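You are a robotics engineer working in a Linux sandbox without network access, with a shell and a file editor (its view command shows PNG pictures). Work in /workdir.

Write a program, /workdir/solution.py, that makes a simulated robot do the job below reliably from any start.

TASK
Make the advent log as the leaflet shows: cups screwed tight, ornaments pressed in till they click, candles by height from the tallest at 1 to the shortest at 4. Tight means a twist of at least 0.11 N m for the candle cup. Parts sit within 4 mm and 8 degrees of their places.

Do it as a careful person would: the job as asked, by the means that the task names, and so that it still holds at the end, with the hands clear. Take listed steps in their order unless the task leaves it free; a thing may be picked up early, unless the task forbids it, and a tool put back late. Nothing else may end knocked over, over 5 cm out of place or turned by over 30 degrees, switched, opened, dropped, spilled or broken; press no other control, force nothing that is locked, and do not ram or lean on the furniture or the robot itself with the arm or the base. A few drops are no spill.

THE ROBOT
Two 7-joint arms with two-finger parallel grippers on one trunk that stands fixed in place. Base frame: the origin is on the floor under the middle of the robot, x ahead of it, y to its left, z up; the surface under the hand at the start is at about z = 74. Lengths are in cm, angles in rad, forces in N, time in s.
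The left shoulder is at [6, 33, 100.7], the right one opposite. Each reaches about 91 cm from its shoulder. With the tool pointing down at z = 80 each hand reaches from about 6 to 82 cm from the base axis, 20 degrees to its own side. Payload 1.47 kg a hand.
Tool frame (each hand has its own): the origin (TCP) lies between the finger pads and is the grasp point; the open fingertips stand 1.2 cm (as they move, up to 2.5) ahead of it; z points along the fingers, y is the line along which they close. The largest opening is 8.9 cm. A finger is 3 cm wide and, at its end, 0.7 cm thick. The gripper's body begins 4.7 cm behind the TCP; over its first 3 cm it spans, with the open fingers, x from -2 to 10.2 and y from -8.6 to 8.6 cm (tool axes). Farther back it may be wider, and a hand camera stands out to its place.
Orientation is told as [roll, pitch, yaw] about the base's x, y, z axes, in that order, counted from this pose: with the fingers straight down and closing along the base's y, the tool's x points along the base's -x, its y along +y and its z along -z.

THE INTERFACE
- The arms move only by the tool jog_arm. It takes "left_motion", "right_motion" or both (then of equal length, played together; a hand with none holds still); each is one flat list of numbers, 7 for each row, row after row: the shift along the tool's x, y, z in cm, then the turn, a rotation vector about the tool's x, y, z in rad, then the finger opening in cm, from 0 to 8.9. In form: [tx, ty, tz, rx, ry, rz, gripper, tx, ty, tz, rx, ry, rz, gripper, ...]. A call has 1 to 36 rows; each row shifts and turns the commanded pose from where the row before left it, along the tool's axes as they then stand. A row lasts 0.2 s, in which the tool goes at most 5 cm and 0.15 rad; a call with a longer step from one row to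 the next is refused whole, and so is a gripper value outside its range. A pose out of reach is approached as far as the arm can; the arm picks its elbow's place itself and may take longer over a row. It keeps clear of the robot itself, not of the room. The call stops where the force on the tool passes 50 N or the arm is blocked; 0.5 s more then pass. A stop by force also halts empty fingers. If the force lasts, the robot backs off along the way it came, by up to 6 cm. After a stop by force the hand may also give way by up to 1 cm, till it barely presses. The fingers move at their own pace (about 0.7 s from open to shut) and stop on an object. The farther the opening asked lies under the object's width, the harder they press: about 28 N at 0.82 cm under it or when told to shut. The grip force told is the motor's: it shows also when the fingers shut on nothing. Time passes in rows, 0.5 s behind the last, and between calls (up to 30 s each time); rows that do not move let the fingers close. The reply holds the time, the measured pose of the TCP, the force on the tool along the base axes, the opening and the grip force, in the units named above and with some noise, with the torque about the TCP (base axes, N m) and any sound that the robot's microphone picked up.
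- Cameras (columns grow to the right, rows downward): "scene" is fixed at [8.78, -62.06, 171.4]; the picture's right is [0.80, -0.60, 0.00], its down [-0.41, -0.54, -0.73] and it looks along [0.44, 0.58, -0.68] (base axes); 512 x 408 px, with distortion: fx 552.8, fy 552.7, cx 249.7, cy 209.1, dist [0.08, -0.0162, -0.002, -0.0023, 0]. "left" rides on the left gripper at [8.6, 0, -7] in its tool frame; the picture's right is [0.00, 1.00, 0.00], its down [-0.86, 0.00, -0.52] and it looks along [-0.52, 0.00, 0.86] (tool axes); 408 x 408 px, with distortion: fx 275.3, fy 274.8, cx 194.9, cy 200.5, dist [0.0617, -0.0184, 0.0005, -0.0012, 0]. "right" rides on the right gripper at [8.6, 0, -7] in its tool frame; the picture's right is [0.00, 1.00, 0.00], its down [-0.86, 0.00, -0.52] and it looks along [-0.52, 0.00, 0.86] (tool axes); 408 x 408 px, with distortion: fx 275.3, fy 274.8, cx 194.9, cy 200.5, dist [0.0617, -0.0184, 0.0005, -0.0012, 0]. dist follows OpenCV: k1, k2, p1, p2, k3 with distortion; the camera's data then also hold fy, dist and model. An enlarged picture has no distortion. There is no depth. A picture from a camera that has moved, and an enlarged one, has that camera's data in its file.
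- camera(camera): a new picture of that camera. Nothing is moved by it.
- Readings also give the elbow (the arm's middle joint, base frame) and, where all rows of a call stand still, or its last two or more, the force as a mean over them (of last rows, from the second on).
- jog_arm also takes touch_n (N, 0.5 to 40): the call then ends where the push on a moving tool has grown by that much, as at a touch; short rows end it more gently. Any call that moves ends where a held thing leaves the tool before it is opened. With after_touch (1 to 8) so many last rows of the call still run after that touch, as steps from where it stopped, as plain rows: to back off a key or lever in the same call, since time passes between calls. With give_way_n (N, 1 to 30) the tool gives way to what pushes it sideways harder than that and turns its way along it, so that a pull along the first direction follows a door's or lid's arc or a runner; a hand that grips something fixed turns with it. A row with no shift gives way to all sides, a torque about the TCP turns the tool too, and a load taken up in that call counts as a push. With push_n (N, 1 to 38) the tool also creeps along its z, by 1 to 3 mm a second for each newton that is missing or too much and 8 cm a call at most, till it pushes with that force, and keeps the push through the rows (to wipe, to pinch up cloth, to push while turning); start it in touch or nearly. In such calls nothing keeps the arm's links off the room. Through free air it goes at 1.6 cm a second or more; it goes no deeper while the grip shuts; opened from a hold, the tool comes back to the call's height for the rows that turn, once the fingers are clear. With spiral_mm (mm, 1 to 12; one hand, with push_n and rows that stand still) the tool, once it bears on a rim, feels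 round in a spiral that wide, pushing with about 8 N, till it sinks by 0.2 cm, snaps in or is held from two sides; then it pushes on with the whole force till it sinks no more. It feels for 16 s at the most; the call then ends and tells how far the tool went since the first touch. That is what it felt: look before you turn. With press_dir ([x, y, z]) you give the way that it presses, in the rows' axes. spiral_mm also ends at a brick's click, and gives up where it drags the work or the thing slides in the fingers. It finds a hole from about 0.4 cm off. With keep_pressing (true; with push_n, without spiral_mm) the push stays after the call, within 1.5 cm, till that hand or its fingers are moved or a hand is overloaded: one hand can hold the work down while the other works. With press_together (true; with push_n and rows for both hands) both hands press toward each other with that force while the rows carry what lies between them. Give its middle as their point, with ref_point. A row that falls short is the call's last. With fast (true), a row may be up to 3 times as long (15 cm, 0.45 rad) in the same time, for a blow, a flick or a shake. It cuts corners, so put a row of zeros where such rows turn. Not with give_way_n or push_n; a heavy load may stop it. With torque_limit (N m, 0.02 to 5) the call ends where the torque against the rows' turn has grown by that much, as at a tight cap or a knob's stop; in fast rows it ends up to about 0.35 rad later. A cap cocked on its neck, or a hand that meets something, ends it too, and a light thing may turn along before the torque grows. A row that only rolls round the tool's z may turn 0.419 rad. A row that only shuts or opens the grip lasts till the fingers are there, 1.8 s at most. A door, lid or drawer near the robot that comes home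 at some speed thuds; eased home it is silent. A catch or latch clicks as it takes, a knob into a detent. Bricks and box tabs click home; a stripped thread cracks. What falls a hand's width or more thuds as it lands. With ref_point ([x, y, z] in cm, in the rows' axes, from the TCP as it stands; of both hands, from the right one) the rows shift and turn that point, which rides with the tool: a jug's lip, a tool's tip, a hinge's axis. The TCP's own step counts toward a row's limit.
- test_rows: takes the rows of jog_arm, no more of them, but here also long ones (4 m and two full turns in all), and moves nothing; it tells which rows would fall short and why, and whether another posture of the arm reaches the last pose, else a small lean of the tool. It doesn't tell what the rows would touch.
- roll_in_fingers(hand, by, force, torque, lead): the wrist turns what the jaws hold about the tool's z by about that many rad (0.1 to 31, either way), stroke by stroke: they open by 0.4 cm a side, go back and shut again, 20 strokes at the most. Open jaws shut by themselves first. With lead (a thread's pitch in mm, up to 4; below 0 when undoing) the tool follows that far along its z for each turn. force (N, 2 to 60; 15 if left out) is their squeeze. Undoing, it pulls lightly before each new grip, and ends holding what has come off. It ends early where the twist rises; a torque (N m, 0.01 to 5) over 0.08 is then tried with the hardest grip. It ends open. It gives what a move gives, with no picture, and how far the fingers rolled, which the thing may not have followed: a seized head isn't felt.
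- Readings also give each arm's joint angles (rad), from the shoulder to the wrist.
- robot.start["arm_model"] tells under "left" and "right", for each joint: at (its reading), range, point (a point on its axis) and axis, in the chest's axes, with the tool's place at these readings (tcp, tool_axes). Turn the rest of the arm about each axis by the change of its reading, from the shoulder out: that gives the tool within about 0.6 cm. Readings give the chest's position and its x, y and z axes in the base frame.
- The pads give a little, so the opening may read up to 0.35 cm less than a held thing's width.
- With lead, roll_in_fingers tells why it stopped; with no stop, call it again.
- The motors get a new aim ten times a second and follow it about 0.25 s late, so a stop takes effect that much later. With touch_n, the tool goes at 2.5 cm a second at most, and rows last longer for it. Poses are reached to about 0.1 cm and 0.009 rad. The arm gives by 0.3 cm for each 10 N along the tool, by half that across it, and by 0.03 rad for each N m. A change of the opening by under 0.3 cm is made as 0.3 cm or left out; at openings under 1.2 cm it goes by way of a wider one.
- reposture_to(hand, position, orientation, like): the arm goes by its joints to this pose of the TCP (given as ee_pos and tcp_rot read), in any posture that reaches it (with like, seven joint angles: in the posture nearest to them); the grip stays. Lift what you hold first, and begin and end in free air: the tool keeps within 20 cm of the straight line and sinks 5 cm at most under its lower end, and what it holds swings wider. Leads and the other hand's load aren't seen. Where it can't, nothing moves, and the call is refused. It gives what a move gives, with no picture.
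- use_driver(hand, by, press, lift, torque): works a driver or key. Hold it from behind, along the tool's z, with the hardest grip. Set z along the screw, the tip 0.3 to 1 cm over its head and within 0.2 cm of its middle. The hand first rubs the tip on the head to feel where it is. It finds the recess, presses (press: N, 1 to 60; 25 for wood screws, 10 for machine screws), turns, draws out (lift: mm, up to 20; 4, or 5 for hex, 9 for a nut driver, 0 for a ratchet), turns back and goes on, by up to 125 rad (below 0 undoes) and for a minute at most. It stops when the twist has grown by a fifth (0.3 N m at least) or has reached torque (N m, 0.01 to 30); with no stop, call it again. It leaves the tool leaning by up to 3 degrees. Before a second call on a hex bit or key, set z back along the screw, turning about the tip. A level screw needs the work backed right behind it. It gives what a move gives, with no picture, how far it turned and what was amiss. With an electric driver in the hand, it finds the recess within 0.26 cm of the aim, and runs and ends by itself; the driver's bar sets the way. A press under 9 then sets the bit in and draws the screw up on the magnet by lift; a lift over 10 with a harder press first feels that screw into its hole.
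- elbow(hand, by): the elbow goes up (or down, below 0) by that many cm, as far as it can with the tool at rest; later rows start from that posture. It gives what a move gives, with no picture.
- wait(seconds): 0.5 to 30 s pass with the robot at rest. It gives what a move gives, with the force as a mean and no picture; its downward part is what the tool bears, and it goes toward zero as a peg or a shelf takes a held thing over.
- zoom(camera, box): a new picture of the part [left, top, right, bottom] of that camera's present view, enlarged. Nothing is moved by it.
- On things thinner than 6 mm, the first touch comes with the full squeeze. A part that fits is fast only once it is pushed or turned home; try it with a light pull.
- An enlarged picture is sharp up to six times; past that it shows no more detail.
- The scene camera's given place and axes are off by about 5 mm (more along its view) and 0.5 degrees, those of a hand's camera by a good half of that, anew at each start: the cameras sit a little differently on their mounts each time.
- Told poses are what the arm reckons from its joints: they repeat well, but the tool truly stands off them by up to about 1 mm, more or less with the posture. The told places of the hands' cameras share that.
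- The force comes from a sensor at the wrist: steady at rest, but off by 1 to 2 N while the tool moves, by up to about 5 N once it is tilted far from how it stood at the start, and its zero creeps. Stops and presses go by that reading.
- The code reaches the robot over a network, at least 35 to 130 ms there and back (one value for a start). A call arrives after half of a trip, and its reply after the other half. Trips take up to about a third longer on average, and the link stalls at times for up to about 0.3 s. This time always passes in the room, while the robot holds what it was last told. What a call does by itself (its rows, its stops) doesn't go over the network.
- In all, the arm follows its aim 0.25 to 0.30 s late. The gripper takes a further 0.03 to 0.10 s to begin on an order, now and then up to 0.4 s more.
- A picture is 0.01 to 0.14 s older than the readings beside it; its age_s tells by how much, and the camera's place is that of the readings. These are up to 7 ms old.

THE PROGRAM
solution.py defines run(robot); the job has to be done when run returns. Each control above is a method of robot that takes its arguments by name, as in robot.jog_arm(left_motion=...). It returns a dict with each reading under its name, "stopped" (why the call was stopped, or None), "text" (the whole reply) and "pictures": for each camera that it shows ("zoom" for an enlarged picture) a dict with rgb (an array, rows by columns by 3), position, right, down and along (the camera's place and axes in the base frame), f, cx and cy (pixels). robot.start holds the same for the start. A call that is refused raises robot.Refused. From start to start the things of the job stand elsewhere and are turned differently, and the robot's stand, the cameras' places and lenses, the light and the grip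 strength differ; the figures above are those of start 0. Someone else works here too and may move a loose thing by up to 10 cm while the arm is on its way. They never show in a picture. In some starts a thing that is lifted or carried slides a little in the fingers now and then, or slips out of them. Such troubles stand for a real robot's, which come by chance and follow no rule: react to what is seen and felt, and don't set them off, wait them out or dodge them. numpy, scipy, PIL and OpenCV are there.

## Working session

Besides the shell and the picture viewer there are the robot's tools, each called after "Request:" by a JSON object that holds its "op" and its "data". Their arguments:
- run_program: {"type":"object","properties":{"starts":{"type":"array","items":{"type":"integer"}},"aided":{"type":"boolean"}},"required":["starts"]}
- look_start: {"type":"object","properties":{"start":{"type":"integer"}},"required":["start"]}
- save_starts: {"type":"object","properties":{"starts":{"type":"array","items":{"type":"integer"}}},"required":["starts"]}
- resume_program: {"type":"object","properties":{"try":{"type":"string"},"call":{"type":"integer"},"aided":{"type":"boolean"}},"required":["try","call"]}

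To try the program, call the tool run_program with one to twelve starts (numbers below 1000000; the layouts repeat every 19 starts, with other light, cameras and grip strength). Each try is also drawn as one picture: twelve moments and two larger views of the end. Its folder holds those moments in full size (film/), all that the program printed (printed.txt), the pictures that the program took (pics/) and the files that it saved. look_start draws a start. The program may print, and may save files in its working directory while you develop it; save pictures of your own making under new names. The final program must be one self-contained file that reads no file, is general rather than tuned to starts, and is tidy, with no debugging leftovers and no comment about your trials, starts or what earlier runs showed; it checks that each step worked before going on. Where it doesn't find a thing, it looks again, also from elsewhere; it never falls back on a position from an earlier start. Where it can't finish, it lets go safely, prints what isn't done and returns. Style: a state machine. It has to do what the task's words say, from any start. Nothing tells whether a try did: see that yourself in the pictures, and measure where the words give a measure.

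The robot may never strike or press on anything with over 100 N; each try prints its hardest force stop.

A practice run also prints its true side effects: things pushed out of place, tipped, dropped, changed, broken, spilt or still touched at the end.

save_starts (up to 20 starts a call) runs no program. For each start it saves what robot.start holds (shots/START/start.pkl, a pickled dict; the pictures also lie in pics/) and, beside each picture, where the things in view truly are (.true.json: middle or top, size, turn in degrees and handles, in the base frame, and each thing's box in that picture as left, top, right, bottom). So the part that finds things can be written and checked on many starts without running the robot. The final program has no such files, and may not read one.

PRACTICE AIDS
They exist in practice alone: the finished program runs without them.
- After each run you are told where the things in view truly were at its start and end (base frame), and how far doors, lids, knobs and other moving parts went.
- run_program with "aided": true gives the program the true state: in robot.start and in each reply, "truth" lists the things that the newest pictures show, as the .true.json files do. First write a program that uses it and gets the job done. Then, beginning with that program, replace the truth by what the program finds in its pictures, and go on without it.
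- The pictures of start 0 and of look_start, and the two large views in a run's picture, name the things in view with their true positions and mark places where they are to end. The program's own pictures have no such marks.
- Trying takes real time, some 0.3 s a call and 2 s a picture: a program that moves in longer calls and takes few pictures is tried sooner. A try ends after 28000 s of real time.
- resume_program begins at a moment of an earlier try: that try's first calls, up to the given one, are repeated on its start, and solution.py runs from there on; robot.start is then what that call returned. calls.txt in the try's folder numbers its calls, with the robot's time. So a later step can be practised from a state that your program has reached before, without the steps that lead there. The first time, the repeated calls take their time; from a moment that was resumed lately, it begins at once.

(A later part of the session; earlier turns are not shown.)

```bash
cd /workdir; cat src/g_plan.py
```

```text
# ---------------------------------------------------------------- room to move

PAD_MARGIN, BODY_MARGIN, ARM_MARGIN = 0.1, 0.4, 1.0
SIDE_LIMIT, FAR_LIMIT = 56.0, 97.0
FAR = 4.0


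class Room:
    """What an arm has to keep clear of."""

    def __init__(self, solids, balls=np.zeros((0, 4))):
        self.solids, self.balls = solids, balls

    def gap(self, balls):
        """The least distance of each set of balls from anything, up to FAR."""
        x, y, z, radius = balls.reshape(-1, 4).T.astype(np.float32)
        gap = np.minimum(np.minimum(z - TABLE + 0.05, np.minimum(SIDE_LIMIT - y, FAR_LIMIT - x)) - radius, FAR)
        points, low, size = np.stack([x, y, z], 1), z - radius - FAR, radius + FAR
        for solid in self.solids:
            extent = np.abs(solid.pose.R) @ (solid.half if len(solid.half) == 3 else (solid.half[0], *solid.half))
            (cx, cy, cz), (ex, ey, ez) = solid.pose.p, extent
            near = np.flatnonzero((low < cz + ez) & (abs(x - cx) < size + ex) & (abs(y - cy) < size + ey))
            gap[near] = np.minimum(gap[near], solid.distance(points[near]) - radius[near])
        if len(self.balls):
            near = np.flatnonzero((radius > 1.5) & np.all(abs(points - self.balls[:, :3].mean(0))
                                                         < np.ptp(self.balls[:, :3], axis=0) + 12, 1))
            apart = cdist(points[near], self.balls[:, :3]) - self.balls[:, 3] - 1.5
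            gap[near] = np.minimum(gap[near], apart.min(1) - radius[near])
        return gap.reshape(balls.shape[:-1]).min(-1)


def padded_hand(width, load=None):
    """The hand's balls with their margins, and those of what it holds."""
    balls = [pad_balls(width) + [0, 0, 0, PAD_MARGIN], body_balls(width) + [0, 0, 0, BODY_MARGIN]]
    return np.vstack(balls + ([] if load is None else [load]))


def part_balls(kind, pose):
    """A part in that pose, as balls."""
    balls = []
    for solid in kind.solids:
        radius, half = solid.half
        reach = max(half - radius / 2, 0)
        centres = (pose @ solid.pose)(np.outer(np.linspace(-reach, reach, 1 + math.ceil(2 * reach)), UP))
        balls.append(np.c_[centres, np.full(len(centres), radius)])
    return np.vstack(balls)


def posture_gaps(arm, room, q, hand):
    p, R, _, _ = arm.forward(q)
    return np.minimum(room.gap(placed_balls(hand, p, R)), room.gap(arm.arm_balls(q)) - ARM_MARGIN)


def postures(arm, room, p, R):
    """For tool poses: a posture for each, and its strain (infinite where there is none with room for the arm)."""
    q, reached = arm.inverse(p, R)
    reached &= room.gap(arm.arm_balls(q)) > ARM_MARGIN
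    return q, np.where(reached, arm.strain(q), np.inf)


def line_posture(arm, room, q, goal, hand=None):
    """The posture after a straight move of the tool from posture q; None if the move does not work."""
    p = np.linspace(arm.tool_at(q).p, goal.p, 5)[1:]
    R = np.tile(goal.R, (len(p), 1, 1))
    path, reached = arm.inverse(p, R, q)
    inside = np.all((path > arm.limits[:, 0] + 0.03) & (path < arm.limits[:, 1] - 0.03)) and path[:, 3].min() > 0.5
    clear = hand is None or room.gap(placed_balls(hand, p, R)).min() > -0.05
    return path[-1] if reached.all() and inside and clear else None


def raised(arm, q, height):
    """A posture with the tool that much higher, drawn back toward the shoulder as far as it has to be."""
    if not height:
        return q
    pose = arm.tool_at(q)
    back = unit((arm.shoulder - pose.p) * [1, 1, 0])
    p = pose.p + UP * height + np.outer([0, 2, 4, 7, 10, 14], back)
    options, reached = arm.inverse(p, np.tile(pose.R, (len(p), 1, 1)), q)
    reached &= (options[:, 3] > 0.6) & np.all((options > arm.limits[:, 0] + 0.02) & (options < arm.limits[:, 1] - 0.02), 1)
    return options[reached.argmax()] if reached.any() else None


def find_way(arm, room, start, goal, hand, home):
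    """Postures to pass, joint by joint, from start to goal; None if there is no way."""
    ends = np.array([start, goal])
    gaps, places = posture_gaps(arm, room, ends, hand), arm.forward(ends)[0]
    least = np.minimum(gaps, 0.6 * gaps) - 0.05

    def clear(a, b):
        path = np.linspace(a, b, 3 + int(np.abs(b - a).max() / 0.04))
        p = arm.forward(path)[0]
        swing = np.linalg.norm(p - np.linspace(p[0], p[-1], len(p)), axis=1).max()
        wanted = np.minimum((least + 0.12 * cdist(p, places)).min(1), 1.8)
        return (swing < 17 and p[:, 2].min() > p[[0, -1], 2].min() - 4
                and np.all(posture_gaps(arm, room, path, hand) > wanted))

    lifted = [q for end in ends for height in (3, 6, 10, 15, 22) if (q := raised(arm, end, height)) is not None]
    high = [home, *lifted[2::2], *ends]
    mixed = [np.where(joints, a, b) for a, b in itertools.permutations(high, 2)
             for joints in (np.arange(7) == 0, np.arange(7) == 6)]
    stops = np.array([*ends, home, *lifted, *mixed])
    stops = stops[np.r_[True, True, posture_gaps(arm, room, stops[2:], hand) > least.min()]]
    lengths = cdist(stops, stops, 'chebyshev') + cdist(*[arm.forward(stops)[0]] * 2) / 25 + 0.4
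    clear_leg = functools.cache(lambda i, j: clear(stops[i], stops[j]))
    for _ in range(250):
        reach, before = dijkstra(lengths, indices=0, return_predecessors=True)
        if np.isinf(reach[1]):
            break
        way = [1]
        while way[0]:
            way.insert(0, before[way[0]])
        blocked = [leg for leg in zip(way, way[1:]) if not clear_leg(*leg)]
        if not blocked:
            return stops[way[1:]]
        lengths[tuple(zip(*blocked))] = np.inf
    return None


def viewpoint(point, distance, yaw, elevation):
    """The tool pose whose camera looks at the point from that distance and direction."""
    R = turn(UP * yaw) @ turn([0, elevation - math.asin(CAMERA_ON_TOOL.axis[2]), 0]) @ FINGERS_DOWN
    return Pose(point - R @ (CAMERA_ON_TOOL.axis * distance + CAMERA_ON_TOOL.p), R)


def screened(room, point, eyes):
    """How badly things get in the way when the point is seen from each of the eyes, from 0 to 1."""
    along = np.geomspace(1.0, 18, 16)
    lines = point + unit(eyes - point)[:, None] * along[:, None]
    gaps = [solid.distance(lines) for solid in room.solids]
    gaps.append((cdist(lines.reshape(-1, 3), room.balls[:, :3]) - room.balls[:, 3]).min(1).reshape(lines.shape[:2]))
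    return ramp(np.min(gaps, 0) / np.minimum(0.25 * along, 1.5), 1, 0).max(1)


def best_viewpoint(arm, room, screens, point, seen_from, distances):
    """(cost, posture) for a clear look at the point, across the lines along which it has been seen."""
    poses = [arm.pose] + [viewpoint(point, *way) for way in itertools.product(
        distances, np.radians(np.arange(0, 360, 15)), np.radians((25, 38, 52, 68)))]
    p, R = np.array([pose.p for pose in poses]), np.array([pose.R for pose in poses])
    q, cost = postures(arm, room, p, R)
    q[0], cost[0] = arm.q, 0 if arm.box_round(point, 1, rim=0.2) else np.inf
    eyes = p + R @ CAMERA_ON_TOOL.p
    cost += np.linalg.norm(eyes - point, axis=1) / 20 + 0.4 * np.abs(q - arm.q).max(1) + 0.5 * (np.arange(len(q)) > 0)
    cost += 6 * screened(screens, point, eyes)
    cost += np.where(room.gap(placed_balls(padded_hand(arm.width), p, R)) > 2, 0, np.inf)
    for eye in seen_from:
        cost += 5 * (unit(eyes - point) @ unit(eye - point)) ** 2
    return cost.min(), q[cost.argmin()]


# ---------------------------------------------------------------- ways to hold a part

SPINS = np.radians(np.arange(0, 360, 15))
LEANS = (0, 7, 14, 22, 32, 45, 55, 63, 69, 75, 83, 92, 103, 115, 130, 145, 160, 180)
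BACK_OFF = 7.0
PEG_ENTRY = 0.6


@dataclass
class Grip:
    """A place on a part where the pads can close."""
    height: float
    width: float
    depths: tuple           # how far the fingertips may reach past it
    spins: tuple = None     # from which sides, in degrees; None for all
    cost: float = 0.0


def grips_of(kind):
    if kind is STAR:
        return [Grip(8.3, 0.79, (1.0, 2.0), (0, 180)), Grip(9.12, 4.87, (0.15, 0.28, 0.8), (90, 270), 1.0),
                Grip(4.4, 0.55, (0.35, 1.0), None, 1.0), Grip(1.7, 1.55, (0.3, 0.55, 1.0), None, 1.5)]
    if kind in CANDLES:
        return [Grip(max(kind.length - 2.6, 3.0), 1.97, (0.5, 1.0, 1.6))]
    return [{CUP: Grip(2.7, 2.9, (0.6, 1.2, 1.9)), CONE: Grip(2.5, 2.88, (0.5, 0.85, 1.2)),
             TOADSTOOL: Grip(3.2, 3.28, (0.5, 1.0, 1.5))}[kind]]


@dataclass
class Holds:
    """Tool poses in a part's frame: one row for each way to hold it, one column for each spin round its axis."""
    p: np.ndarray
    R: np.ndarray
    width: np.ndarray
    cost: np.ndarray

    @property
    def lean(self):
        return angle_between(self.R[:, 0, :, 2], -UP)

    def pose(self, index):
        return Pose(self.p[index], self.R[index])


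@functools.cache
def holds_of(kind):
    poses, widths, costs = [], [], []
    for grip in grips_of(kind):
        sides = np.where(np.isin(np.degrees(SPINS).round(), grip.spins) | (grip.spins is None), 0, np.inf)
        for lean, side, depth, off in itertools.product(LEANS, (0, np.pi), grip.depths, (0, -0.3, 0.3, -0.7, 0.7)):
            if not (lean in (0, 180) and (side or off)):
                R = turn([0, math.radians(lean), 0]) @ FINGERS_DOWN @ turn(UP * side)
                poses.append(Pose(UP * grip.height - R @ [off, 0, fingertip(grip.width) - depth], R))
                widths.append(grip.width)
                costs.append(sides + grip.cost + min(0.9 / depth, 3.0) + abs(off) + min(lean, 90) / 45)
    spins = turn(np.outer(SPINS, UP))
    holds = Holds(np.einsum('sij,hj->hsi', spins, [pose.p for pose in poses]),
                  spins @ np.array([pose.R for pose in poses])[:, None], np.array(widths), np.array(costs))
    for width in set(widths):
        rows = holds.width == width
        balls = placed_balls(padded_hand(width + 0.6), holds.p[rows], holds.R[rows])
        gap = np.min([solid.distance(balls[..., :3]) for solid in kind.solids], 0) - balls[..., 3]
        holds.cost[rows] += np.where(gap.min(-1) > -0.05, 0, np.inf)
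    return holds


class Station:
    """What each hold costs one arm with the part in one pose, and the posture and opening that go with it."""

    def __init__(self, arm, room, kind, pose, wanted):
        self.arm, self.room, self.kind, self.pose, self.holds = arm, room, kind, pose, holds_of(kind)
        p, R = pose(self.holds.p), pose.R @ self.holds.R
        self.cost, self.opening = np.full(p.shape[:2], np.inf), np.zeros(p.shape[:2])
        self.q = np.zeros((*p.shape[:2], 7))
        wanted = (wanted & np.isfinite(self.holds.cost) & (R[..., 2, 2] < 0.06)
                  & (np.linalg.norm(p - 24 * R[..., 2] - arm.shoulder, axis=-1) < 74))
        for width in set(self.holds.width):
            rows = wanted & (self.holds.width == width)[:, None]
            rows[rows] = Room([]).gap(placed_balls(padded_hand(width), p[rows], R[rows])) > 0
            shut = room.gap(placed_balls(padded_hand(width), p[rows], R[rows]))
            rows[rows], shut = shut > 0, shut[shut > 0]
            for play, price in ((0.7, 1.5), (1.5, 0.0)):
                gap = np.minimum(shut, room.gap(placed_balls(padded_hand(width + play), p[rows], R[rows])))
                cost = np.where(gap > 0, price + 1.5 * ramp(gap, 0.5, 0), np.inf)
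                self.opening[rows] = np.where(cost < self.cost[rows], width + play, self.opening[rows])
                self.cost[rows] = np.minimum(cost, self.cost[rows])
        rows = np.isfinite(self.cost)
        if rows.any():
            self.q[rows], strain = postures(arm, room, p[rows], R[rows])
            self.cost[rows] += strain + 2.5 * (1 + R[rows][:, 2, 2]) + ramp(-arm.side * pose.p[1], 8, 18)

    def tool(self, index):
        return self.pose @ self.holds.pose(index)

    def before(self, index):
        """The posture from which the open hand comes in along its axis; None if it cannot."""
        tool = self.tool(index)
        return line_posture(self.arm, self.room, self.q[index], tool.shifted(-BACK_OFF * tool.axis),
                            padded_hand(self.opening[index]))

    def above(self, index):
        """The posture with the part lifted clear; None if it cannot be lifted."""
        return line_posture(self.arm, self.room, self.q[index], self.tool(index).shifted(UP * lift_of(self.kind)),
                            padded_hand(self.holds.width[index[0]]))

    def works(self, index):
        if self.before(index) is None or self.above(index) is None:
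            self.cost[index] = np.inf
        return np.isfinite(self.cost[index])


def lift_of(kind):
    return 3.2 if kind in CANDLES else 2.4


# ---------------------------------------------------------------- choosing the next move

@dataclass
class Goal:
    """A pose to bring a part to."""
    pose: Pose
    depth: float = 0.0      # how far it has then sunk into a hole or a cup, or over a stud
    slot: Slot = None
    lean: float = np.pi     # how far the hand may lean from the part's axis


@dataclass
class Transfer:
    cost: float
    part: Part
    goal: Goal
    pick: Station
    take: tuple
    place: Station
    put: tuple


def best_transfer(part, goal, pick):
    """The cheapest hold that works both where the part is and at its goal; None if there is none."""
    rows = np.isfinite(pick.cost).any(1) & (pick.holds.lean < goal.lean)
    if not rows.any():
        return None
    place = Station(pick.arm, pick.room, part.kind, goal.pose, rows[:, None])
    keyed = part.kind is STAR and (goal.slot or not goal.depth)
    spins = np.arange(len(SPINS))
    extra = np.where(bool(keyed) & ((spins[:, None] - spins) % (len(SPINS) // 2) > 0), np.inf, 0)
    extra = extra + 0.1 * np.abs(pick.q[:, :, None, 6] - place.q[:, None, :, 6])
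    for _ in range(60):
        cost = (pick.cost + pick.holds.cost)[:, :, None] + place.cost[:, None, :] + extra
        hold, take, put = peak(-cost)
        if not np.isfinite(cost[hold, take, put]):
            break
        if pick.works((hold, take)) and place.works((hold, put)):
            return Transfer(cost[hold, take, put], part, goal, pick, (hold, take), place, (hold, put))
    return None


class Planner:
    """Finds a part's next move: to its slot, else to stand upright elsewhere, to lie better or to lie in the open."""

    def __init__(self, scene, rooms, part):
        self.scene, self.rooms, self.part, self.kind = scene, rooms, part, part.kind
        self.levels = (self.slot_goals, self.upright_goals, self.lying_goals, self.open_goals)

    def picks(self, pose):
        return [Station(arm, room, self.kind, pose, True) for arm, room in self.rooms.items()]

    def start(self):
        return self.picks(self.part.frame)

    def vacant(self, pose):
        return all(np.linalg.norm((part.pose.p - pose.p)[:2]) > 2 for part in self.scene.parts if part is not self.part)

    def slot_goals(self, _):
        rise, depth = {'cup': (THREAD_LENGTH, STUD_HEIGHT - THREAD_LENGTH),
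                       'candle': (0, CUP_RIM - CUP_FLOOR)}.get(self.kind.family, (PEG_LENGTH - PEG_ENTRY, PEG_ENTRY))
        return [Goal(self.scene.seat(slot).shifted(UP * rise), depth, slot, 0.6 if self.kind is CUP else np.pi)
                for slot in self.scene.slots if slot.kind is self.kind and not slot.part
                and (self.kind in CANDLES or self.vacant(self.scene.seat(slot)))]

    def in_the_open(self, arm, R):
        """The goal of resting on the table, turned as given, where there is most room."""
        spots = grid(np.arange(36, 50, 2.0), np.arange(6, 40, 2.0) * arm.side, [TABLE + 1])
        room = np.min([solid.distance(spots) for solid in self.rooms[arm].solids], 0)
        merit = np.minimum(room, 11) - 0.1 * np.linalg.norm(spots - [46, 20 * arm.side, TABLE], axis=1)
        x, y, _ = spots[merit.argmax()] - R[:, 2] * self.kind.length / 2
        return Goal(Pose(np.array([x, y, TABLE - (self.kind.corners @ R[2]).min()]), R))

    def upright_goals(self, arm):
        if self.kind.family in ('cup', 'candle'):
            return [self.in_the_open(arm, np.eye(3))]
        holes = [self.scene.seat(slot) for slot in self.scene.slots if slot.kind.name in HOLES]
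        return [Goal(hole.shifted(UP * (PEG_LENGTH - PEG_ENTRY)), PEG_ENTRY) for hole in holes if self.vacant(hole)]

    def lying_goals(self, arm):
        return [self.in_the_open(arm, leaning(self.kind.lying, heading, np.pi / 2)) for heading in SPINS[::3]]

    def open_goals(self, arm):
        goals = [self.in_the_open(arm, turn(UP * heading) @ self.part.frame.R) for heading in SPINS[::6]]
        return [goal for goal in goals if np.linalg.norm(goal.pose.p - self.part.pose.p) > 6]

    def transfers(self, picks, goals_for):
        found = (best_transfer(self.part, goal, pick) for pick in picks if np.isfinite(pick.cost).any()
                 for goal in goals_for(pick.arm))
        return sorted(filter(None, found), key=lambda transfer: transfer.cost)

    def best(self, level):
        """The cheapest move to a goal of that level from which the part can go on to a better one."""
        for transfer in self.transfers(self.start, self.levels[level]):
            if level in (0, 3):
                return transfer
            onward = self.picks(left_at(transfer).frame)
            if any(self.transfers(onward, goals_for) for goals_for in self.levels[:level]):
                return transfer
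        return None


def left_at(transfer):
    """The part as it will rest at its goal."""
    pose = transfer.place.tool(transfer.put) @ transfer.place.holds.pose(transfer.take).inverse()
    if transfer.goal.depth == PEG_ENTRY:
        pose = pose.shifted(UP * (PEG_ENTRY - PEG_LENGTH + 0.1))
    return Part(transfer.part.kind, pose)


@dataclass
class Nudge:
    """A push with the shut fingers: the posture above its start, the tool's pose at its start and its stroke."""
    cost: float
    arm: Arm
    q: np.ndarray
    tool: Pose
    stroke: np.ndarray


def best_nudge(rooms, part, stroke=4.0):
    """A push that brings a part out of a place where it cannot be taken; None if there is none."""
    body, hand = part_balls(part.kind, part.pose), padded_hand(0)
    ways = turn(np.outer(SPINS, UP))[:, :, 0]
    options = []
    for arm, room in rooms.items():
        slid = body[:, :3] + ways[:, None, None] * np.linspace(0, stroke, 6)[:, None, None]
        gaps = np.min([solid.distance(slid) for solid in room.solids], 0) - body[:, 3]
        usable = gaps.min((1, 2)) > min(gaps[0, 0].min(), 0) - 0.15
        outward = unit(np.cross(part.middle - arm.shoulder, UP))
        for way, spare in zip(ways[usable], gaps[usable, -1].min(1)):
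            aims = grid(np.arange(1.5, 7, 0.5), np.arange(TABLE + 0.3, part.pose(part.kind.corners)[:, 2].max() - 0.4, 0.25),
                        np.arange(4) * np.pi / 2 + math.atan2(way[1], way[0]), np.radians((0, 15, 30)))
            R = turn(np.outer(aims[:, 3], outward)) @ turn(np.outer(aims[:, 2], UP)) @ FINGERS_DOWN
            p = np.c_[part.middle[:2] - np.outer(aims[:, 0], way[:2]), aims[:, 1]] - R[:, :, 2] * fingertip(0)
            apart = Room(part.solids).gap(placed_balls(hand, p, R))
            near = (apart > 0.15) & (apart < 0.8)
            p, R, cost = p[near], R[near], aims[near, 1] + 2 * aims[near, 3] - min(spare, 3) + 0.1 * way[0]
            for move in (UP * 2, UP * 4, *(way * k for k in np.linspace(0, stroke + 0.5, 4))):
                cost = cost + np.where(room.gap(placed_balls(hand, p + move, R)) > 0.05, 0, np.inf)
            if np.isfinite(cost).any():
                q, strain = postures(arm, room, p + UP * 4, R)
                cost = cost + strain + postures(arm, room, p + way * stroke, R)[1]
                k = cost.argmin()
                options.append(Nudge(cost[k], arm, q[k], Pose(p[k], R[k]), way * (stroke + 0.5)))
    return min((nudge for nudge in options if np.isfinite(nudge.cost)), key=lambda nudge: nudge.cost, default=None)


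ABOVE = 4.0


def from_above(arm, room, point, opening, leans):
    """Ways to put the fingertips on a point from above.

    For each lean, over nearly a full clockwise turn: the tool's poses, the postures above them and their strains."""
    heading = math.atan2(*(point - arm.shoulder)[1::-1])
    for lean in np.radians(leans):
        R = turn(np.outer(heading - span(2.8, 0.1), UP)) @ turn([0, -lean, 0]) @ turn(UP * np.pi) @ FINGERS_DOWN
        p = point - R[:, :, 2] * fingertip(opening)
        q, strain = postures(arm, room, p - ABOVE * R[:, :, 2], R)
        strain += postures(arm, room, p, R)[1]
        strain += np.where(room.gap(placed_balls(padded_hand(opening), p, R)) > 0, 10 * lean, np.inf)
        yield [Pose(*pose) for pose in zip(p, R)], q, strain


def longest_run(usable):
    runs = [list(run) for good, run in itertools.groupby(range(len(usable)), usable.__getitem__) if good]
    return max(runs, key=len, default=[])
```

```bash
cd /workdir; cat src/h_bench.py src/i_job.py
```

```text
# ---------------------------------------------------------------- the two arms at the table

class Trouble(Exception):
    """A step did not go as planned."""


def require(condition, otherwise):
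    if not condition:
        raise Trouble(otherwise)


# Whatever stands on the table keeps within these.
UNSEEN = [Solid(flat(70, 0, TABLE), (26, 56, 13.5)), *stand_solids(flat(74, 0, TABLE), 45)]
SURVEY_AIMS = ((63, 25), (46, 20), (66, 8))
SURVEY_LOOKS = ((42, 30, 62), (40, 115, 70), (36, 190, 72))
LOG_LOOKS = ((30, 55, 50), (30, 125, 62))


class Bench:
    """The arms and what they know of the table: looking and moving about."""

    def __init__(self, robot):
        self.arms, self.scene = [Arm(robot, hand) for hand in HANDS], Scene()
        self.parking = {arm: self.posture_for(arm, (58, 0, LOG_TOP), (52, 45, 35)) for arm in self.arms}

    def other(self, arm):
        return self.arms[arm is self.arms[0]]

    def room(self, arm, without=None, wary=False):
        unseen = UNSEEN if wary or not self.scene.leaflet else []
        return Room(self.scene.solids(without) + unseen, self.other(arm).balls)

    def rooms(self, without=None):
        """The room that each arm has while the other is parked."""
        return {arm: Room(self.scene.solids(without), self.other(arm).balls_at(self.parking[self.other(arm)]))
                for arm in self.arms}

    @staticmethod
    def posture_for(arm, point, look):
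        """The posture for a look (distance, yaw, elevation) at a point, or as near to the point as the arm gets."""
        pose = viewpoint(np.array(point, float), look[0], -arm.side * math.radians(look[1]), math.radians(look[2]))
        p = pose.p + np.outer(np.arange(20), unit((arm.shoulder - pose.p) * [1, 1, 0]))
        q, reached = arm.inverse(p, np.tile(pose.R, (len(p), 1, 1)))
        return q[np.argmax(reached & (q[:, 3] > 0.7))]

    def travel(self, arm, q, load=None, wary=False):
        if np.abs(q - arm.q).max() > 0.01:
            way = find_way(arm, self.room(arm, wary=wary), arm.q, q, padded_hand(arm.width, load), self.parking[arm])
            require(way is not None, f'no free way for the {arm.hand} arm')
            for stop in way:
                require(arm.take_posture(stop), f'the {arm.hand} arm was stopped on its way')

    def park(self, arm):
        self.travel(arm, self.parking[arm])

    def free(self, arm):
        """Gets the other arm out of this one's way."""
        self.park(self.other(arm))

    def view(self, arm, box):
        return View(arm.picture(box), arm.camera, np.vstack([arm.balls for arm in self.arms]))

    def close_up(self, arm, point, size):
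        box = arm.box_round(point, size)
        require(box, f'the {arm.hand} camera does not point at the work')
        return self.view(arm, box)

    def face(self, arm, point, seen_from, without=None, distances=(20, 27, 36)):
        """Brings the arm to where its camera sees the point well."""
        cost, q = best_viewpoint(arm, self.room(arm), self.room(arm, without), point, seen_from, distances)
        require(np.isfinite(cost), 'no place to look from')
        self.travel(arm, q)

    def read(self, view, part, held=False):
        """Makes a view ready for measuring one part."""
        read_colours(view, self.scene, part.middle, held)
        for other in self.scene.parts:
            if other is not part and view.shows(other.middle, other.kind.length):
                explain_away(other, [view])
        return view

    def look_round(self, x, y):
        """Whole pictures and enlarged quarters of the table round (x, y), from three places on each side."""
        wholes, quarters = [], []
        for arm in self.arms:
            self.free(arm)
            half = arm.lens['rgb'].shape[0] // 2
            for look in SURVEY_LOOKS:
                self.travel(arm, self.posture_for(arm, (x, y * arm.side, TABLE), look), wary=True)
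                if arm.opening < OPEN:
                    arm.grip(OPEN)
                wholes.append(self.view(arm, (0, 0, 2 * half, 2 * half)))
                quarters += [self.view(arm, (*corner, *(corner + half))) for corner in grid((0, half), (0, half))]
            if arm.camera.white is None:
                arm.camera.balance([view.rgb for view in wholes if view.camera is arm.camera])
        return wholes, quarters

    def locate_log(self, views):
        """Finds the log and looks at it closely; the first time, its marks also tell how the cameras sit."""
        known = self.scene.log
        log = find_log(views, known and yaw_of(known))
        require(log, 'the log is not to be seen')
        close = []
        for arm in self.arms[::-1]:
            self.free(arm)
            for look in LOG_LOOKS:
                self.travel(arm, self.posture_for(arm, log.p + UP * 5 * bool(known), look), wary=True)
                close.append(self.close_up(arm, log.p, 2.4 * LOG_RADIUS))
        log, sightings = fit_log(views + close, log, [] if known else [arm.camera for arm in self.arms])
        require(sightings >= (6 if known else 20), 'the marks on the log are not clear')
        self.scene.move_log(log)
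        return close

    def follow_log(self, views):
        """Measures the log anew before working on it."""
        log, sightings = fit_log(views, self.scene.log)
        require(sightings >= 2, 'the log is not where it was')
        self.scene.move_log(log)

    def confirm(self, part, views):
        """The pose in which the views show the part, near the one it should have; None if they do not show it."""
        for view in views:
            self.read(view, part)
        upright = part.tilt < 0.1
        pose = fit_part(part.kind, part.pose, views + part.views, self.scene, UPRIGHT if upright else FREE)
        return pose if convincing(support(views, part.kind, pose, self.scene)) else None

    def examine(self, part):
        """Looks closely at a part from two sides, and from more if its pose is not yet clear."""
        arm, views = self.arms[int(part.middle[1] < 0)], []
        self.free(arm)
        for _ in range(4):
            self.face(arm, part.middle, [view.pose.p for view in views], part)
            views.append(self.read(self.close_up(arm, part.middle, part.kind.length + 7), part))
            if len(views) > 1:
                seen, pose = best_pose(part.kind, [part.pose], views, self.scene)
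                if convincing(seen, 4.0, share=0.72):
                    break
        require(convincing(seen, 4.0), f'the {part.kind.name} is not where it was')
        part.pose, part.views = pose, views


# ---------------------------------------------------------------- the job

TIGHT = 0.135
HARDEST_PUSH = 42.0
MOST_TROUBLES = 14


class Job:
    """The state machine. Each state is a method that does one step, checks it and gives the next state."""

    def __init__(self, robot):
        self.refused = robot.Refused
        self.bench = Bench(robot)
        self.scene = self.bench.scene
        self.troubles = 0
        self.misses = 0         # how often the part in hand has failed to go in
        self.arm = None         # the arm at work
        self.slot = None        # the slot being fastened
        self.stuck = []         # parts that cannot be taken where they lie
        self.transfer = None    # the move under way
        self.tool = None        # where the tool goes next
        self.way_out = None     # while the fingers are among things: where they are free again
        self.taken_at = None    # where the tool took the part that it holds
        self.held = None        # that part's pose in the tool's frame

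    def run(self):
        state = self.survey
        while state:
            try:
                state = state()
            except (Trouble, self.refused) as trouble:
                print(f'{state.__name__}: {trouble}')
                self.troubles += 1
                state = self.recover if self.troubles < MOST_TROUBLES else self.give_up

    # ---- finding out what to do

    def survey(self):
        bench, scene = self.bench, self.scene
        wholes, views = bench.look_round(*SURVEY_AIMS[0])
        close = bench.locate_log(views)
        scene.boards, scene.leaflet = find_furniture(wholes, scene.log)
        require(scene.leaflet, 'the leaflet is not to be seen')
        placed = [slot for slot in scene.slots if slot.part]
        scene.parts = [slot.part for slot in placed]
        for slot in placed:
            if not bench.confirm(slot.part, close):
                scene.parts.remove(slot.part)
                slot.part, slot.fast = None, False
        scene.parts += find_parts(views + close, scene, scene.missing, scene.parts)
        for aim in SURVEY_AIMS[1:]:
            if scene.missing:
                views += bench.look_round(*aim)[1]
                scene.parts += find_parts(views + close, scene, scene.missing, scene.parts)
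        for part in scene.loose_parts:
            scene.take_in(part)
        return self.choose

    def choose(self):
        scene = self.scene
        slots = [slot for slot in scene.slots if not slot.fast]
        if not slots:
            return self.inspect
        slots = [slot for slot in slots if slot.kind.family == slots[0].kind.family]
        for self.slot in slots:
            if self.slot.part:
                return self.screw if self.slot.kind is CUP else self.press
        parts = [part for part in scene.loose_parts if any(part.kind is slot.kind for slot in slots)]
        require(parts, f'no {slots[0].kind.name} is to be seen')
        for part in parts:
            if part.tilt > 0.1 and not part.views:
                self.bench.examine(part)
        parts.sort(key=lambda part: (part.tilt < 0.1, part.kind.length))
        planners = [Planner(scene, self.bench.rooms(part), part) for part in parts]
        for level, planner in itertools.product(range(4), planners):
            self.transfer = planner.best(level)
            if self.transfer:
                return self.approach
        self.stuck = parts
        return self.nudge

    # ---- moving a part

    def approach(self):
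        part, pick, take = self.transfer.part, self.transfer.pick, self.transfer.take
        self.go(pick.arm, pick.before(take), pick.opening[take])
        pose = self.look_again(part, f'the {part.kind.name} is not where it was')
        shift = (pose(UP * part.kind.body) - part.middle) * [1, 1, 0]
        self.tool, part.pose = pick.tool(take).shifted(shift), pose
        return self.grasp if np.linalg.norm(shift) < 0.5 else self.choose

    def grasp(self):
        arm, part, holds = self.arm, self.transfer.part, self.transfer.pick.holds
        self.reach_in(self.tool)
        arm.grip(0)
        require(abs(arm.width - holds.width[self.transfer.take[0]]) < 0.45, f'the {part.kind.name} was not caught well')
        self.taken_at, self.held, self.misses = arm.pose, arm.pose.inverse() @ part.frame, 0
        self.scene.parts.remove(part)
        self.way_out = None
        came_free = arm.shift(UP * lift_of(part.kind), step=0.5, touch_n=12)
        require(arm.holding, f'the {part.kind.name} has slipped out')
        require(came_free, f'the {part.kind.name} did not come free')
        return self.carry

    def carry(self):
        transfer = self.transfer
        self.bench.travel(self.arm, transfer.place.above(transfer.put), part_balls(transfer.part.kind, self.held))
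        require(self.arm.holding, f'the {transfer.part.kind.name} has slipped out')
        self.tool = transfer.place.tool(transfer.put)
        return self.align if transfer.goal.pose.axis[2] > 0.99 else self.lower

    def align(self):
        """Measures how the part sits in the fingers, and aims it at its goal."""
        arm, bench, goal, kind = self.arm, self.bench, self.transfer.goal, self.transfer.part.kind
        part, watcher = Part(kind, arm.pose @ self.held), bench.other(arm)
        bench.face(watcher, part.pose.p, [arm.eye.p], distances=(30, 38))
        views = [bench.read(bench.close_up(eye, part.pose(UP * kind.length / 2), kind.length + 4), part, held=True)
                 for eye in (arm, watcher)]
        if goal.depth:
            on_log = self.scene.log.inverse() @ goal.pose
            bench.follow_log([bench.close_up(eye, goal.pose.p, 3 * LOG_RADIUS) for eye in (arm, watcher)])
            goal.pose = self.scene.log @ on_log
        pose = fit_part(kind, part.pose, views, None, trust=2000)
        require(convincing(support(views, kind, pose, None), 3.0), f'the {kind.name} has shifted in the fingers')
        self.held = arm.pose.inverse() @ pose
        twist = np.cross(pose.axis, UP)
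        if kind is STAR and goal.slot:
            twist += UP * ((yaw_of(goal.pose) - yaw_of(pose) + np.pi / 2) % np.pi - np.pi / 2)
        self.tool = arm.pose.turned(twist, pose.p).shifted(goal.pose.p - pose.p)
        bench.park(watcher)
        return self.lower

    def lower(self):
        arm, goal, kind = self.arm, self.transfer.goal, self.transfer.part.kind
        arm.move(self.tool.shifted(UP * (goal.depth + 0.6)))
        arm.move(self.tool.shifted(-UP * (0.0 if goal.depth == PEG_ENTRY else 0.4)), step=0.15, touch_n=4)
        if arm.holding and goal.depth and arm.pose.p[2] - self.tool.p[2] > 0.25:
            arm.rest(3, push_n=8, spiral_mm=4, press_dir=(-UP @ arm.pose.R).tolist())
        require(arm.holding, f'the {kind.name} has slipped out')
        if arm.pose.p[2] - self.tool.p[2] < (0.25 if goal.depth else 1.5):
            return self.release
        self.misses += 1
        require(self.misses < 3, f'the {kind.name} does not go down')
        arm.move(self.tool.shifted(UP * lift_of(kind)))
        return self.align if goal.depth else self.lower

    def release(self):
        arm, transfer, part = self.arm, self.transfer, self.transfer.part
        part.pose, part.views = self.scene.resting(part.kind, arm.pose @ self.held, transfer.goal.depth), []
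        self.scene.parts.append(part)
        self.way_out = arm.aim.shifted(-BACK_OFF * arm.aim.axis)
        self.let_go(transfer.place.opening[transfer.put])
        if part.tilt < 0.1:
            part.pose = self.look_again(part, f'the {part.kind.name} did not stay where it was put')
            self.scene.take_in(part)
        return self.choose

    def nudge(self):
        """Pushes a part that cannot be taken to where there is more room."""
        nudge = next(filter(None, (best_nudge(self.bench.rooms(part), part) for part in self.stuck)), None)
        require(nudge, f'no way to take the {self.stuck[0].kind.name}')
        self.go(nudge.arm, nudge.q, 0)
        self.reach_in(nudge.tool)
        self.arm.shift(nudge.stroke, step=0.3, touch_n=5)
        self.arm.shift(-0.1 * nudge.stroke)
        self.way_out = self.arm.aim.shifted(UP * ABOVE)
        self.let_go(0)
        self.troubles += 1
        return self.survey

    # ---- fastening

    def screw(self):
        """Turns the cup down its stud in long strokes, and tightens it with a short one."""
        cup, opening = self.slot.part, 4.0
        point = self.scene.seat(self.slot).p + UP * (CUP_RIM - 1.3)
        options = [(strain[run].mean() - len(run) / 6, arm, poses[run[0]], q[run[0]], 0.1 * (len(run) - 1))
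                   for arm, room in self.bench.rooms(cup).items()
                   for poses, q, strain in from_above(arm, room, point, opening, (0, 5, 10, 15, 20))
                   if len(run := longest_run(np.isfinite(strain))) > 8]
        require(options, f'no room to turn {self.slot.name}')
        _, arm, first, q, stroke = min(options, key=lambda option: option[0])
        self.go(arm, q, opening)
        off = (self.look_again(cup, f'{self.slot.name} is not on its stud').p - point) * [1, 1, 0]
        require(np.linalg.norm(off) < 0.4, f'{self.slot.name} is not on its stud')
        first = first.shifted(off)
        self.reach_in(first)
        turned, seated = 0.0, False
        while not self.slot.fast:
            require(turned < 1.6 * 2 * np.pi * THREAD_LENGTH / THREAD_LEAD, f'{self.slot.name} does not get tight')
            arm.move(first)
            slack = arm.torque[2]
            arm.grip(0)
            require(abs(arm.width - 2.9) < 0.3, f'{self.slot.name} was not caught well')
            seated = seated or not arm.twist(stroke, lead=THREAD_LEAD, torque_limit=0.06)
            if seated and clockwise(first, arm.pose) < stroke - 0.6:
                arm.twist(0.8, step=0.04, torque_limit=float(TIGHT + 0.02 - np.clip(slack - arm.torque[2], 0, 0.1)))
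                arm.rest(3)
                self.slot.fast = slack - arm.torque[2] > TIGHT
            turned += max(clockwise(first, arm.pose), 0.5)
            arm.grip(opening)
            if not self.slot.fast:
                arm.twist(-clockwise(first, arm.aim))
        cup.pose = self.scene.seat(self.slot)
        self.way_out = arm.aim.shifted(-ABOVE * arm.aim.axis)
        self.let_go(opening)
        return self.choose

    def press(self):
        """Pushes on the ornament with shut fingers till it clicks, holding them plumb against the arm's give."""
        part = self.slot.part
        top = self.scene.seat(self.slot).p + UP * part.kind.length
        options = [(strain[k] + 0.3 * np.abs(q[k] - arm.q).max() + (arm is not self.arm), arm, poses[k], q[k])
                   for arm, room in self.bench.rooms(part).items()
                   for poses, q, strain in from_above(arm, room, top, 0, (0, 4, 8, 13, 17))
                   for k in np.flatnonzero(np.isfinite(strain))]
        require(options, f'no room to press the {self.slot.name}')
        _, arm, pose, q = min(options, key=lambda option: option[0])
        self.go(arm, q, 0)
        self.way_out = pose.shifted(-ABOVE * pose.axis)
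        arm.move(pose.shifted(UP * 1.0))
        slack, clicks, drift = arm.force, arm.clicks, np.zeros(3)
        arm.move(pose.shifted(-0.2 * UP), step=0.15, touch_n=3)
        while arm.clicks == clicks and (arm.force - slack)[2] < HARDEST_PUSH and pose.p[2] - arm.pose.p[2] < 0.8:
            require(pose.p[2] - arm.aim.p[2] < 7, f'the {self.slot.name} does not give')
            off = (pose.p - arm.pose.p) * [1, 1, 0]
            drift += 0.4 * off
            arm.shift(drift + 0.6 * off - 0.25 * UP)
        self.slot.fast = arm.clicks > clicks
        arm.move(pose.shifted(UP * 0.3), step=0.5)
        self.let_go(0)
        require(self.slot.fast, f'the {self.slot.name} did not click')
        part.pose = part.pose.shifted(UP * (top[2] - part.kind.length - part.pose.p[2]))
        return self.choose

    # ---- the end, and what to do when a step fails

    def inspect(self):
        bench = self.bench
        for arm in bench.arms:
            bench.park(arm)
        views = [bench.close_up(arm, self.scene.log.p + UP * 5, 2.6 * LOG_RADIUS) for arm in bench.arms]
        for slot in self.scene.slots:
            pose = bench.confirm(slot.part, views)
            require(pose and self.scene.fits(slot, pose), f'the {slot.name} is not in its place')
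        return self.finish

    def recover(self):
        """Puts back what is held and draws the hand away, for a new look at everything."""
        arm = self.arm
        if self.held and arm.holding:
            pick, take = self.transfer.pick, self.transfer.take
            arm.shift(UP * lift_of(pick.kind), touch_n=12)
            self.bench.travel(arm, pick.above(take), part_balls(pick.kind, self.held))
            arm.move(self.taken_at, step=0.2, touch_n=4)
            self.way_out = arm.aim.shifted(-BACK_OFF * arm.aim.axis)
        if self.way_out:
            self.let_go(arm.width + 0.8 if arm.holding else arm.opening)
        self.held = None
        return self.survey

    def give_up(self):
        try:
            self.recover()
            for arm in self.bench.arms:
                self.bench.park(arm)
        except (Trouble, self.refused) as trouble:
            print(f'give_up: {trouble}')
        return self.finish

    def finish(self):
        left = [slot.name for slot in self.scene.slots if not slot.fast]
        print('Not done: ' + ', '.join(left) if left else 'The advent log is made.')
        return None

    # ---- what several states do alike

    def go(self, arm, q, opening):
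        self.arm = arm
        self.bench.free(arm)
        arm.grip(opening)
        self.bench.travel(arm, q)

    def look_again(self, part, otherwise):
        pose = self.bench.confirm(part, [self.bench.close_up(self.arm, part.middle, part.kind.length + 5)])
        require(pose, otherwise)
        return pose

    def reach_in(self, tool):
        arm, self.way_out = self.arm, self.arm.aim
        if not arm.move(tool, step=0.5, touch_n=6):
            require(np.linalg.norm(arm.pose.p - tool.p) < 0.35, 'the fingers met something on their way in')
            arm.shift(-0.15 * tool.axis)

    def let_go(self, opening):
        self.arm.grip(opening)
        self.arm.move(self.way_out, step=1.0)
        self.way_out = self.held = None


def clockwise(first, pose):
    """How far the tool has turned from its first pose, seen from above."""
    return (yaw_of(first) - yaw_of(pose) + 0.3) % (2 * np.pi) - 0.3


def run(robot):
    Job(robot).run()
```

```bash
cd /workdir; cat dbg.py dlib.py lg.sh ed.py; cat t8.py; (time python3 t8.py 0 1 2 3 4 5 6 7 8 9 10 11 12 13 14 15 16 17 18 > v/t8.txt 2>&1 &) 
```

```text
# ======================= DEV ONLY =======================
import time as _time, pickle as _pk, traceback as _tb
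np.set_printoptions(precision=2, suppress=True, linewidth=200)
_LOG = open('dbg.txt', 'w')
def D(*a):
    print(*a, file=_LOG); _LOG.flush()
_S = {'t': 0, 'truth': {}, 'n': 0, 'calls': 0, 'job': None}
_TN = {'cup': 'candle cup', 'cone': 'frosted cone', 'toadstool': 'wooden toadstool', 'star': 'star pick'}
def _err(kind, pose):
    T = [t for t in _S.get('last') or [] if t['name'] == _TN.get(kind.name, kind.name)]
    c = pose(UP * kind.length / 2)
    if not T: return 'c %s tilt %.1f' % (c, np.degrees(angle_between(pose.axis, UP)))
    t = min(T, key=lambda t: np.linalg.norm(c - t['centre']))
    return 'c %s err %s tilt %.1f true %s' % (c, c - t['centre'], np.degrees(angle_between(pose.axis, UP)), t.get('tilt'))
def _draw(tag, views, kind, poses):
    ims = []
    for v in views:
        im = np.ascontiguousarray(v.rgb[..., ::-1])
        for pose, col in zip(poses, ((255, 128, 0), (0, 255, 0))):
            if pose is None: continue
            for _, P, _ in outline(v, visible_pieces(kind, pose, None)):
                for u in v.project(P): cv2.circle(im, (int(np.clip(u[0], -99, 999) * 16), int(np.clip(u[1], -99, 999) * 16)), 20, col, -1, cv2.LINE_AA, 4)
        ims.append(cv2.resize(im, (360, 360), interpolation=cv2.INTER_AREA))
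    _S['n'] += 1
    sc = _S['job'].scene
    _pk.dump(dict(kind=kind.name, poses=[q and (q.p, q.R) for q in poses], truth=_S.get('last'), scene=_pack(sc), views=[(v.call, v.camera.white, v.camera.mount.p, v.camera.mount.R, v.robot_balls.astype(np.float32)) for v in views]), open('d%03d.pkl' % _S['n'], 'wb'))
    cv2.imwrite('d%03d_%s_%s.jpg' % (_S['n'], tag, kind.name.replace(' ', '')), np.hstack(ims))
    return _S['n']
def _pack(sc): return ((sc.log.p, sc.log.R), [(b.p, b.R) for b in sc.boards], (sc.leaflet.p, sc.leaflet.R), [(p.kind.name, p.pose.p, p.pose.R) for p in sc.parts])
_vinit = View.__init__
def _vi(self, *a): _vinit(self, *a); self.call = _S['calls']
View.__init__ = _vi
class _Spy:
    def __init__(s, robot): s.r = robot; s.start = robot.start; s.Refused = robot.Refused
    def __getattr__(s, name):
        def call(**k):
            r = getattr(s.r, name)(**k); _S['calls'] += 1
            if r.get('truth'): _S['last'] = r['truth']
            if name != 'zoom':
                _S['t'] = r['time']; h = k.get('hand') or ('left' if 'left_motion' in k else 'right')
                o = {a: b for a, b in k.items() if a not in ('left_motion', 'right_motion', 'hand', 'like', 'position', 'orientation', 'press_dir', 'ref_point')}
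                ex = [l for l in r['text'].split('\n') if l.startswith('heard') or 'went since' in l]
                D('      #%d %.0f %s %s' % (_S['calls'], r['time'], name[:3], h[0]), o or '', r[h + '_ee_pos'], np.degrees(r[h + '_tcp_rot']).round(), 'F', r[h + '_wrist_force'], 'Tz', r[h + '_ft_torque'][2], 'w', r[h + '_width'], (r['stopped'] or '').split(';')[0].replace('the force on the tool changed by as much as was asked', 'TOUCH').replace('the torque grew by the amount asked', 'TORQUE').replace(' hand)', ')'), ex or '')
            return r
        return call
def _wrap_state(name):
    f = getattr(Job, name)
    @functools.wraps(f)
    def g(self):
        D('%s t=%.0f cpu=%.0f' % (name.upper(), _S['t'], _time.process_time()))
        try: nxt = f(self)
        except Exception as e:
            D('  !!', name, repr(e))
            if not isinstance(e, (Trouble, self.refused)): D(_tb.format_exc())
            raise
        sc = self.scene
        if name == 'survey':
            D('  log', sc.log.p, np.degrees(yaw_of(sc.log)).round(1), 'boards', len(sc.boards), 'leaflet', sc.leaflet.p, 'parts', len(sc.parts), [(a.camera.mount.p, rotvec_of(a.camera.mount.R) * 57) for a in self.bench.arms])
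            for p in sc.parts: D('   ', p.kind.name, p.middle, round(np.degrees(p.tilt)))
        if name in ('survey', 'choose'):
            _pk.dump(_pack(sc), open('scene_%04d.pkl' % _S['t'], 'wb'))
        if name == 'choose' and nxt.__name__ == 'approach':
            b = self.transfer; H = b.pick.holds; gl = b.goal; p = b.part
            D('  PLAN', p.kind.name, p.middle.round(), round(np.degrees(p.tilt)), b.pick.arm.hand, '->', 'SLOT' if gl.slot else 'hole' if gl.depth else 'up' if gl.pose.axis[2] > .9 else 'lie', gl.pose.p.round(1), 'lean', round(np.degrees(H.lean[b.take[0]])), 'w', H.width[b.take[0]], 'hold', H.p[b.take[0], 0], 'cost %.1f = %.1f %.1f %.1f' % (b.cost, H.cost[b.take], b.pick.cost[b.take], b.place.cost[b.put]))
        if STOP(self, name, nxt): return None
        return nxt
    setattr(Job, name, g)
for _n in ('survey', 'choose', 'approach', 'grasp', 'carry', 'align', 'lower', 'release', 'screw', 'press', 'nudge', 'inspect', 'recover', 'give_up', 'finish'):
    if hasattr(Job, _n): _wrap_state(_n)
_confirm, _examine, _fit_part, _fit_log = Bench.confirm, Bench.examine, fit_part, fit_log
def _c(self, part, views):
    pose = _confirm(self, part, views)
    n = _draw('confirm', views, part.kind, [part.pose, pose])
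    D('  confirm d%d' % n, part.kind.name, *(('moved', pose.p - part.pose.p, _err(part.kind, pose), support(views, part.kind, pose, self.scene)) if pose else ('NONE', support(views, part.kind, part.pose, self.scene))))
    return pose
def _e(self, part):
    old = part.pose
    _examine(self, part)
    D('  examine d%d' % _draw('examine', part.views, part.kind, [old, part.pose]), part.kind.name, _err(part.kind, part.pose), support(part.views, part.kind, part.pose, self.scene))
def fit_part(kind, pose, views, scene, *a, **k):
    new = _fit_part(kind, pose, views, scene, *a, **k)
    if scene is None:
        D('  inhand d%d' % _draw('inhand', views, kind, [pose, new]), kind.name, 'foot moved', new.p - pose.p, 'axis', np.degrees(new.axis[:2]), 'yaw %.1f' % np.degrees(yaw_of(new) - yaw_of(pose)), _err(kind, new), support(views, kind, new, None))
    return new
def fit_log(views, log, *a):
    new, n = _fit_log(views, log, *a)
    D('  log n', n, 'moved', new.p - log.p, '%.2f' % np.degrees(yaw_of(new) - yaw_of(log)))
    return new, n
Bench.confirm, Bench.examine = _c, _e
def STOP(job, name, nxt): return job.troubles >= 6
def run(robot):
    _S['job'] = Job(_Spy(robot)); _S['job'].run()
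    print('t %.0f cpu %.0f' % (_S['t'], _time.process_time()))
from dev import *
import json,os
K={k.name:k for k in KIT}
def unpack(t):
    l,b,fl,P=t
    return Scene(Pose(*l),[Pose(*x) for x in b],Pose(*fl),[Part(K[n],Pose(p,R)) for n,p,R in P])
def load_scene(f): return unpack(pickle.load(open(f,'rb')))
def dload(run,start,n):
    D_='runs/%03d_start%d/'%(run,start); d=pickle.load(open(D_+'d%03d.pkl'%n,'rb')); V=[]
    for v in d['views']:
        if len(v)>5: pic=dict(v[5]); pic['rgb']=cv2.imdecode(pic['rgb'],1)
        else:
            Z=[int(l.split()[0]) for l in open(D_+'calls.txt') if 'zoom' in l]; F=sorted(glob.glob(D_+'pics/*_zoom.png'),key=lambda f:int(os.path.basename(f).split('_')[0]))
            f=F[Z.index(v[0])][:-4] if v[0] in Z and Z.index(v[0])<len(F) else ''
            if not os.path.exists(f+'.png'): return None
            pic=json.load(open(f+'.json')); pic['rgb']=cv2.imread(f+'.png')[...,::-1]
        V.append(View(pic,Camera(v[1],Pose(v[2],v[3])),v[4].astype(float)))
    sc=unpack(d['scene']); k=K[d['kind']]; poses=[q and Pose(*q) for q in d['poses']]
    return k,poses,V,sc,d['truth']
def bench_at(start,sc):
    b=Bench(FakeRobot(start)); b.scene=sc
    for a in b.arms: a.q=b.parking[a]; a.pose=a.aim=a.tool_at(a.q)
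    return b
#!/bin/sh
# lg.sh run start : compact log
grep -v "^      #" /workdir/runs/$1_start$2/dbg.txt | grep -v "^    [a-z]" | grep -v "^\(CHOOSE\|APPROACH\|GRASP\|CARRY\|ALIGN\|LOWER\|RELEASE\) t=" | cut -c1-${3:-190}
def sub(p,*pairs):
    p='/workdir/'+p; s=open(p).read()
    for a,b in zip(pairs[::2],pairs[1::2]):
        assert s.count(a)==1,(p,s.count(a),a)
        s=s.replace(a,b)
    open(p,'w').write(s)
def cut(p,start,end,new):
    p='/workdir/'+p; s=open(p).read(); assert s.count(start)==1,(p,s.count(start),start); i=s.index(start); j=s.index(end,i) if end else len(s)
    open(p,'w').write(s[:i]+new+s[j:])
from dev import *
import dev
dev.DEBUG=len(sys.argv)==2
for i in map(int,sys.argv[1:]):
    W,cams,T,sc=setup(i); t0=time.time()
    P=find_parts([w for w in W if w.tag[0]=='tile' or w.tag==('wide',2)],sc,KIT)
    print(i,len(P),'%.1f s'%(time.time()-t0))
    for p in P:
        d,a,t=compare(p,T)
        if dev.DEBUG or abs(d).max()>.25 or abs(a)>5: print('   ',p.kind.name,t['centre'],t['tilt'],d,round(a))
    sc.parts=P; pickle.dump([(p.kind.name,p.pose.p,p.pose.R) for p in P],open('v/parts%d.pkl'%i,'wb'))
```

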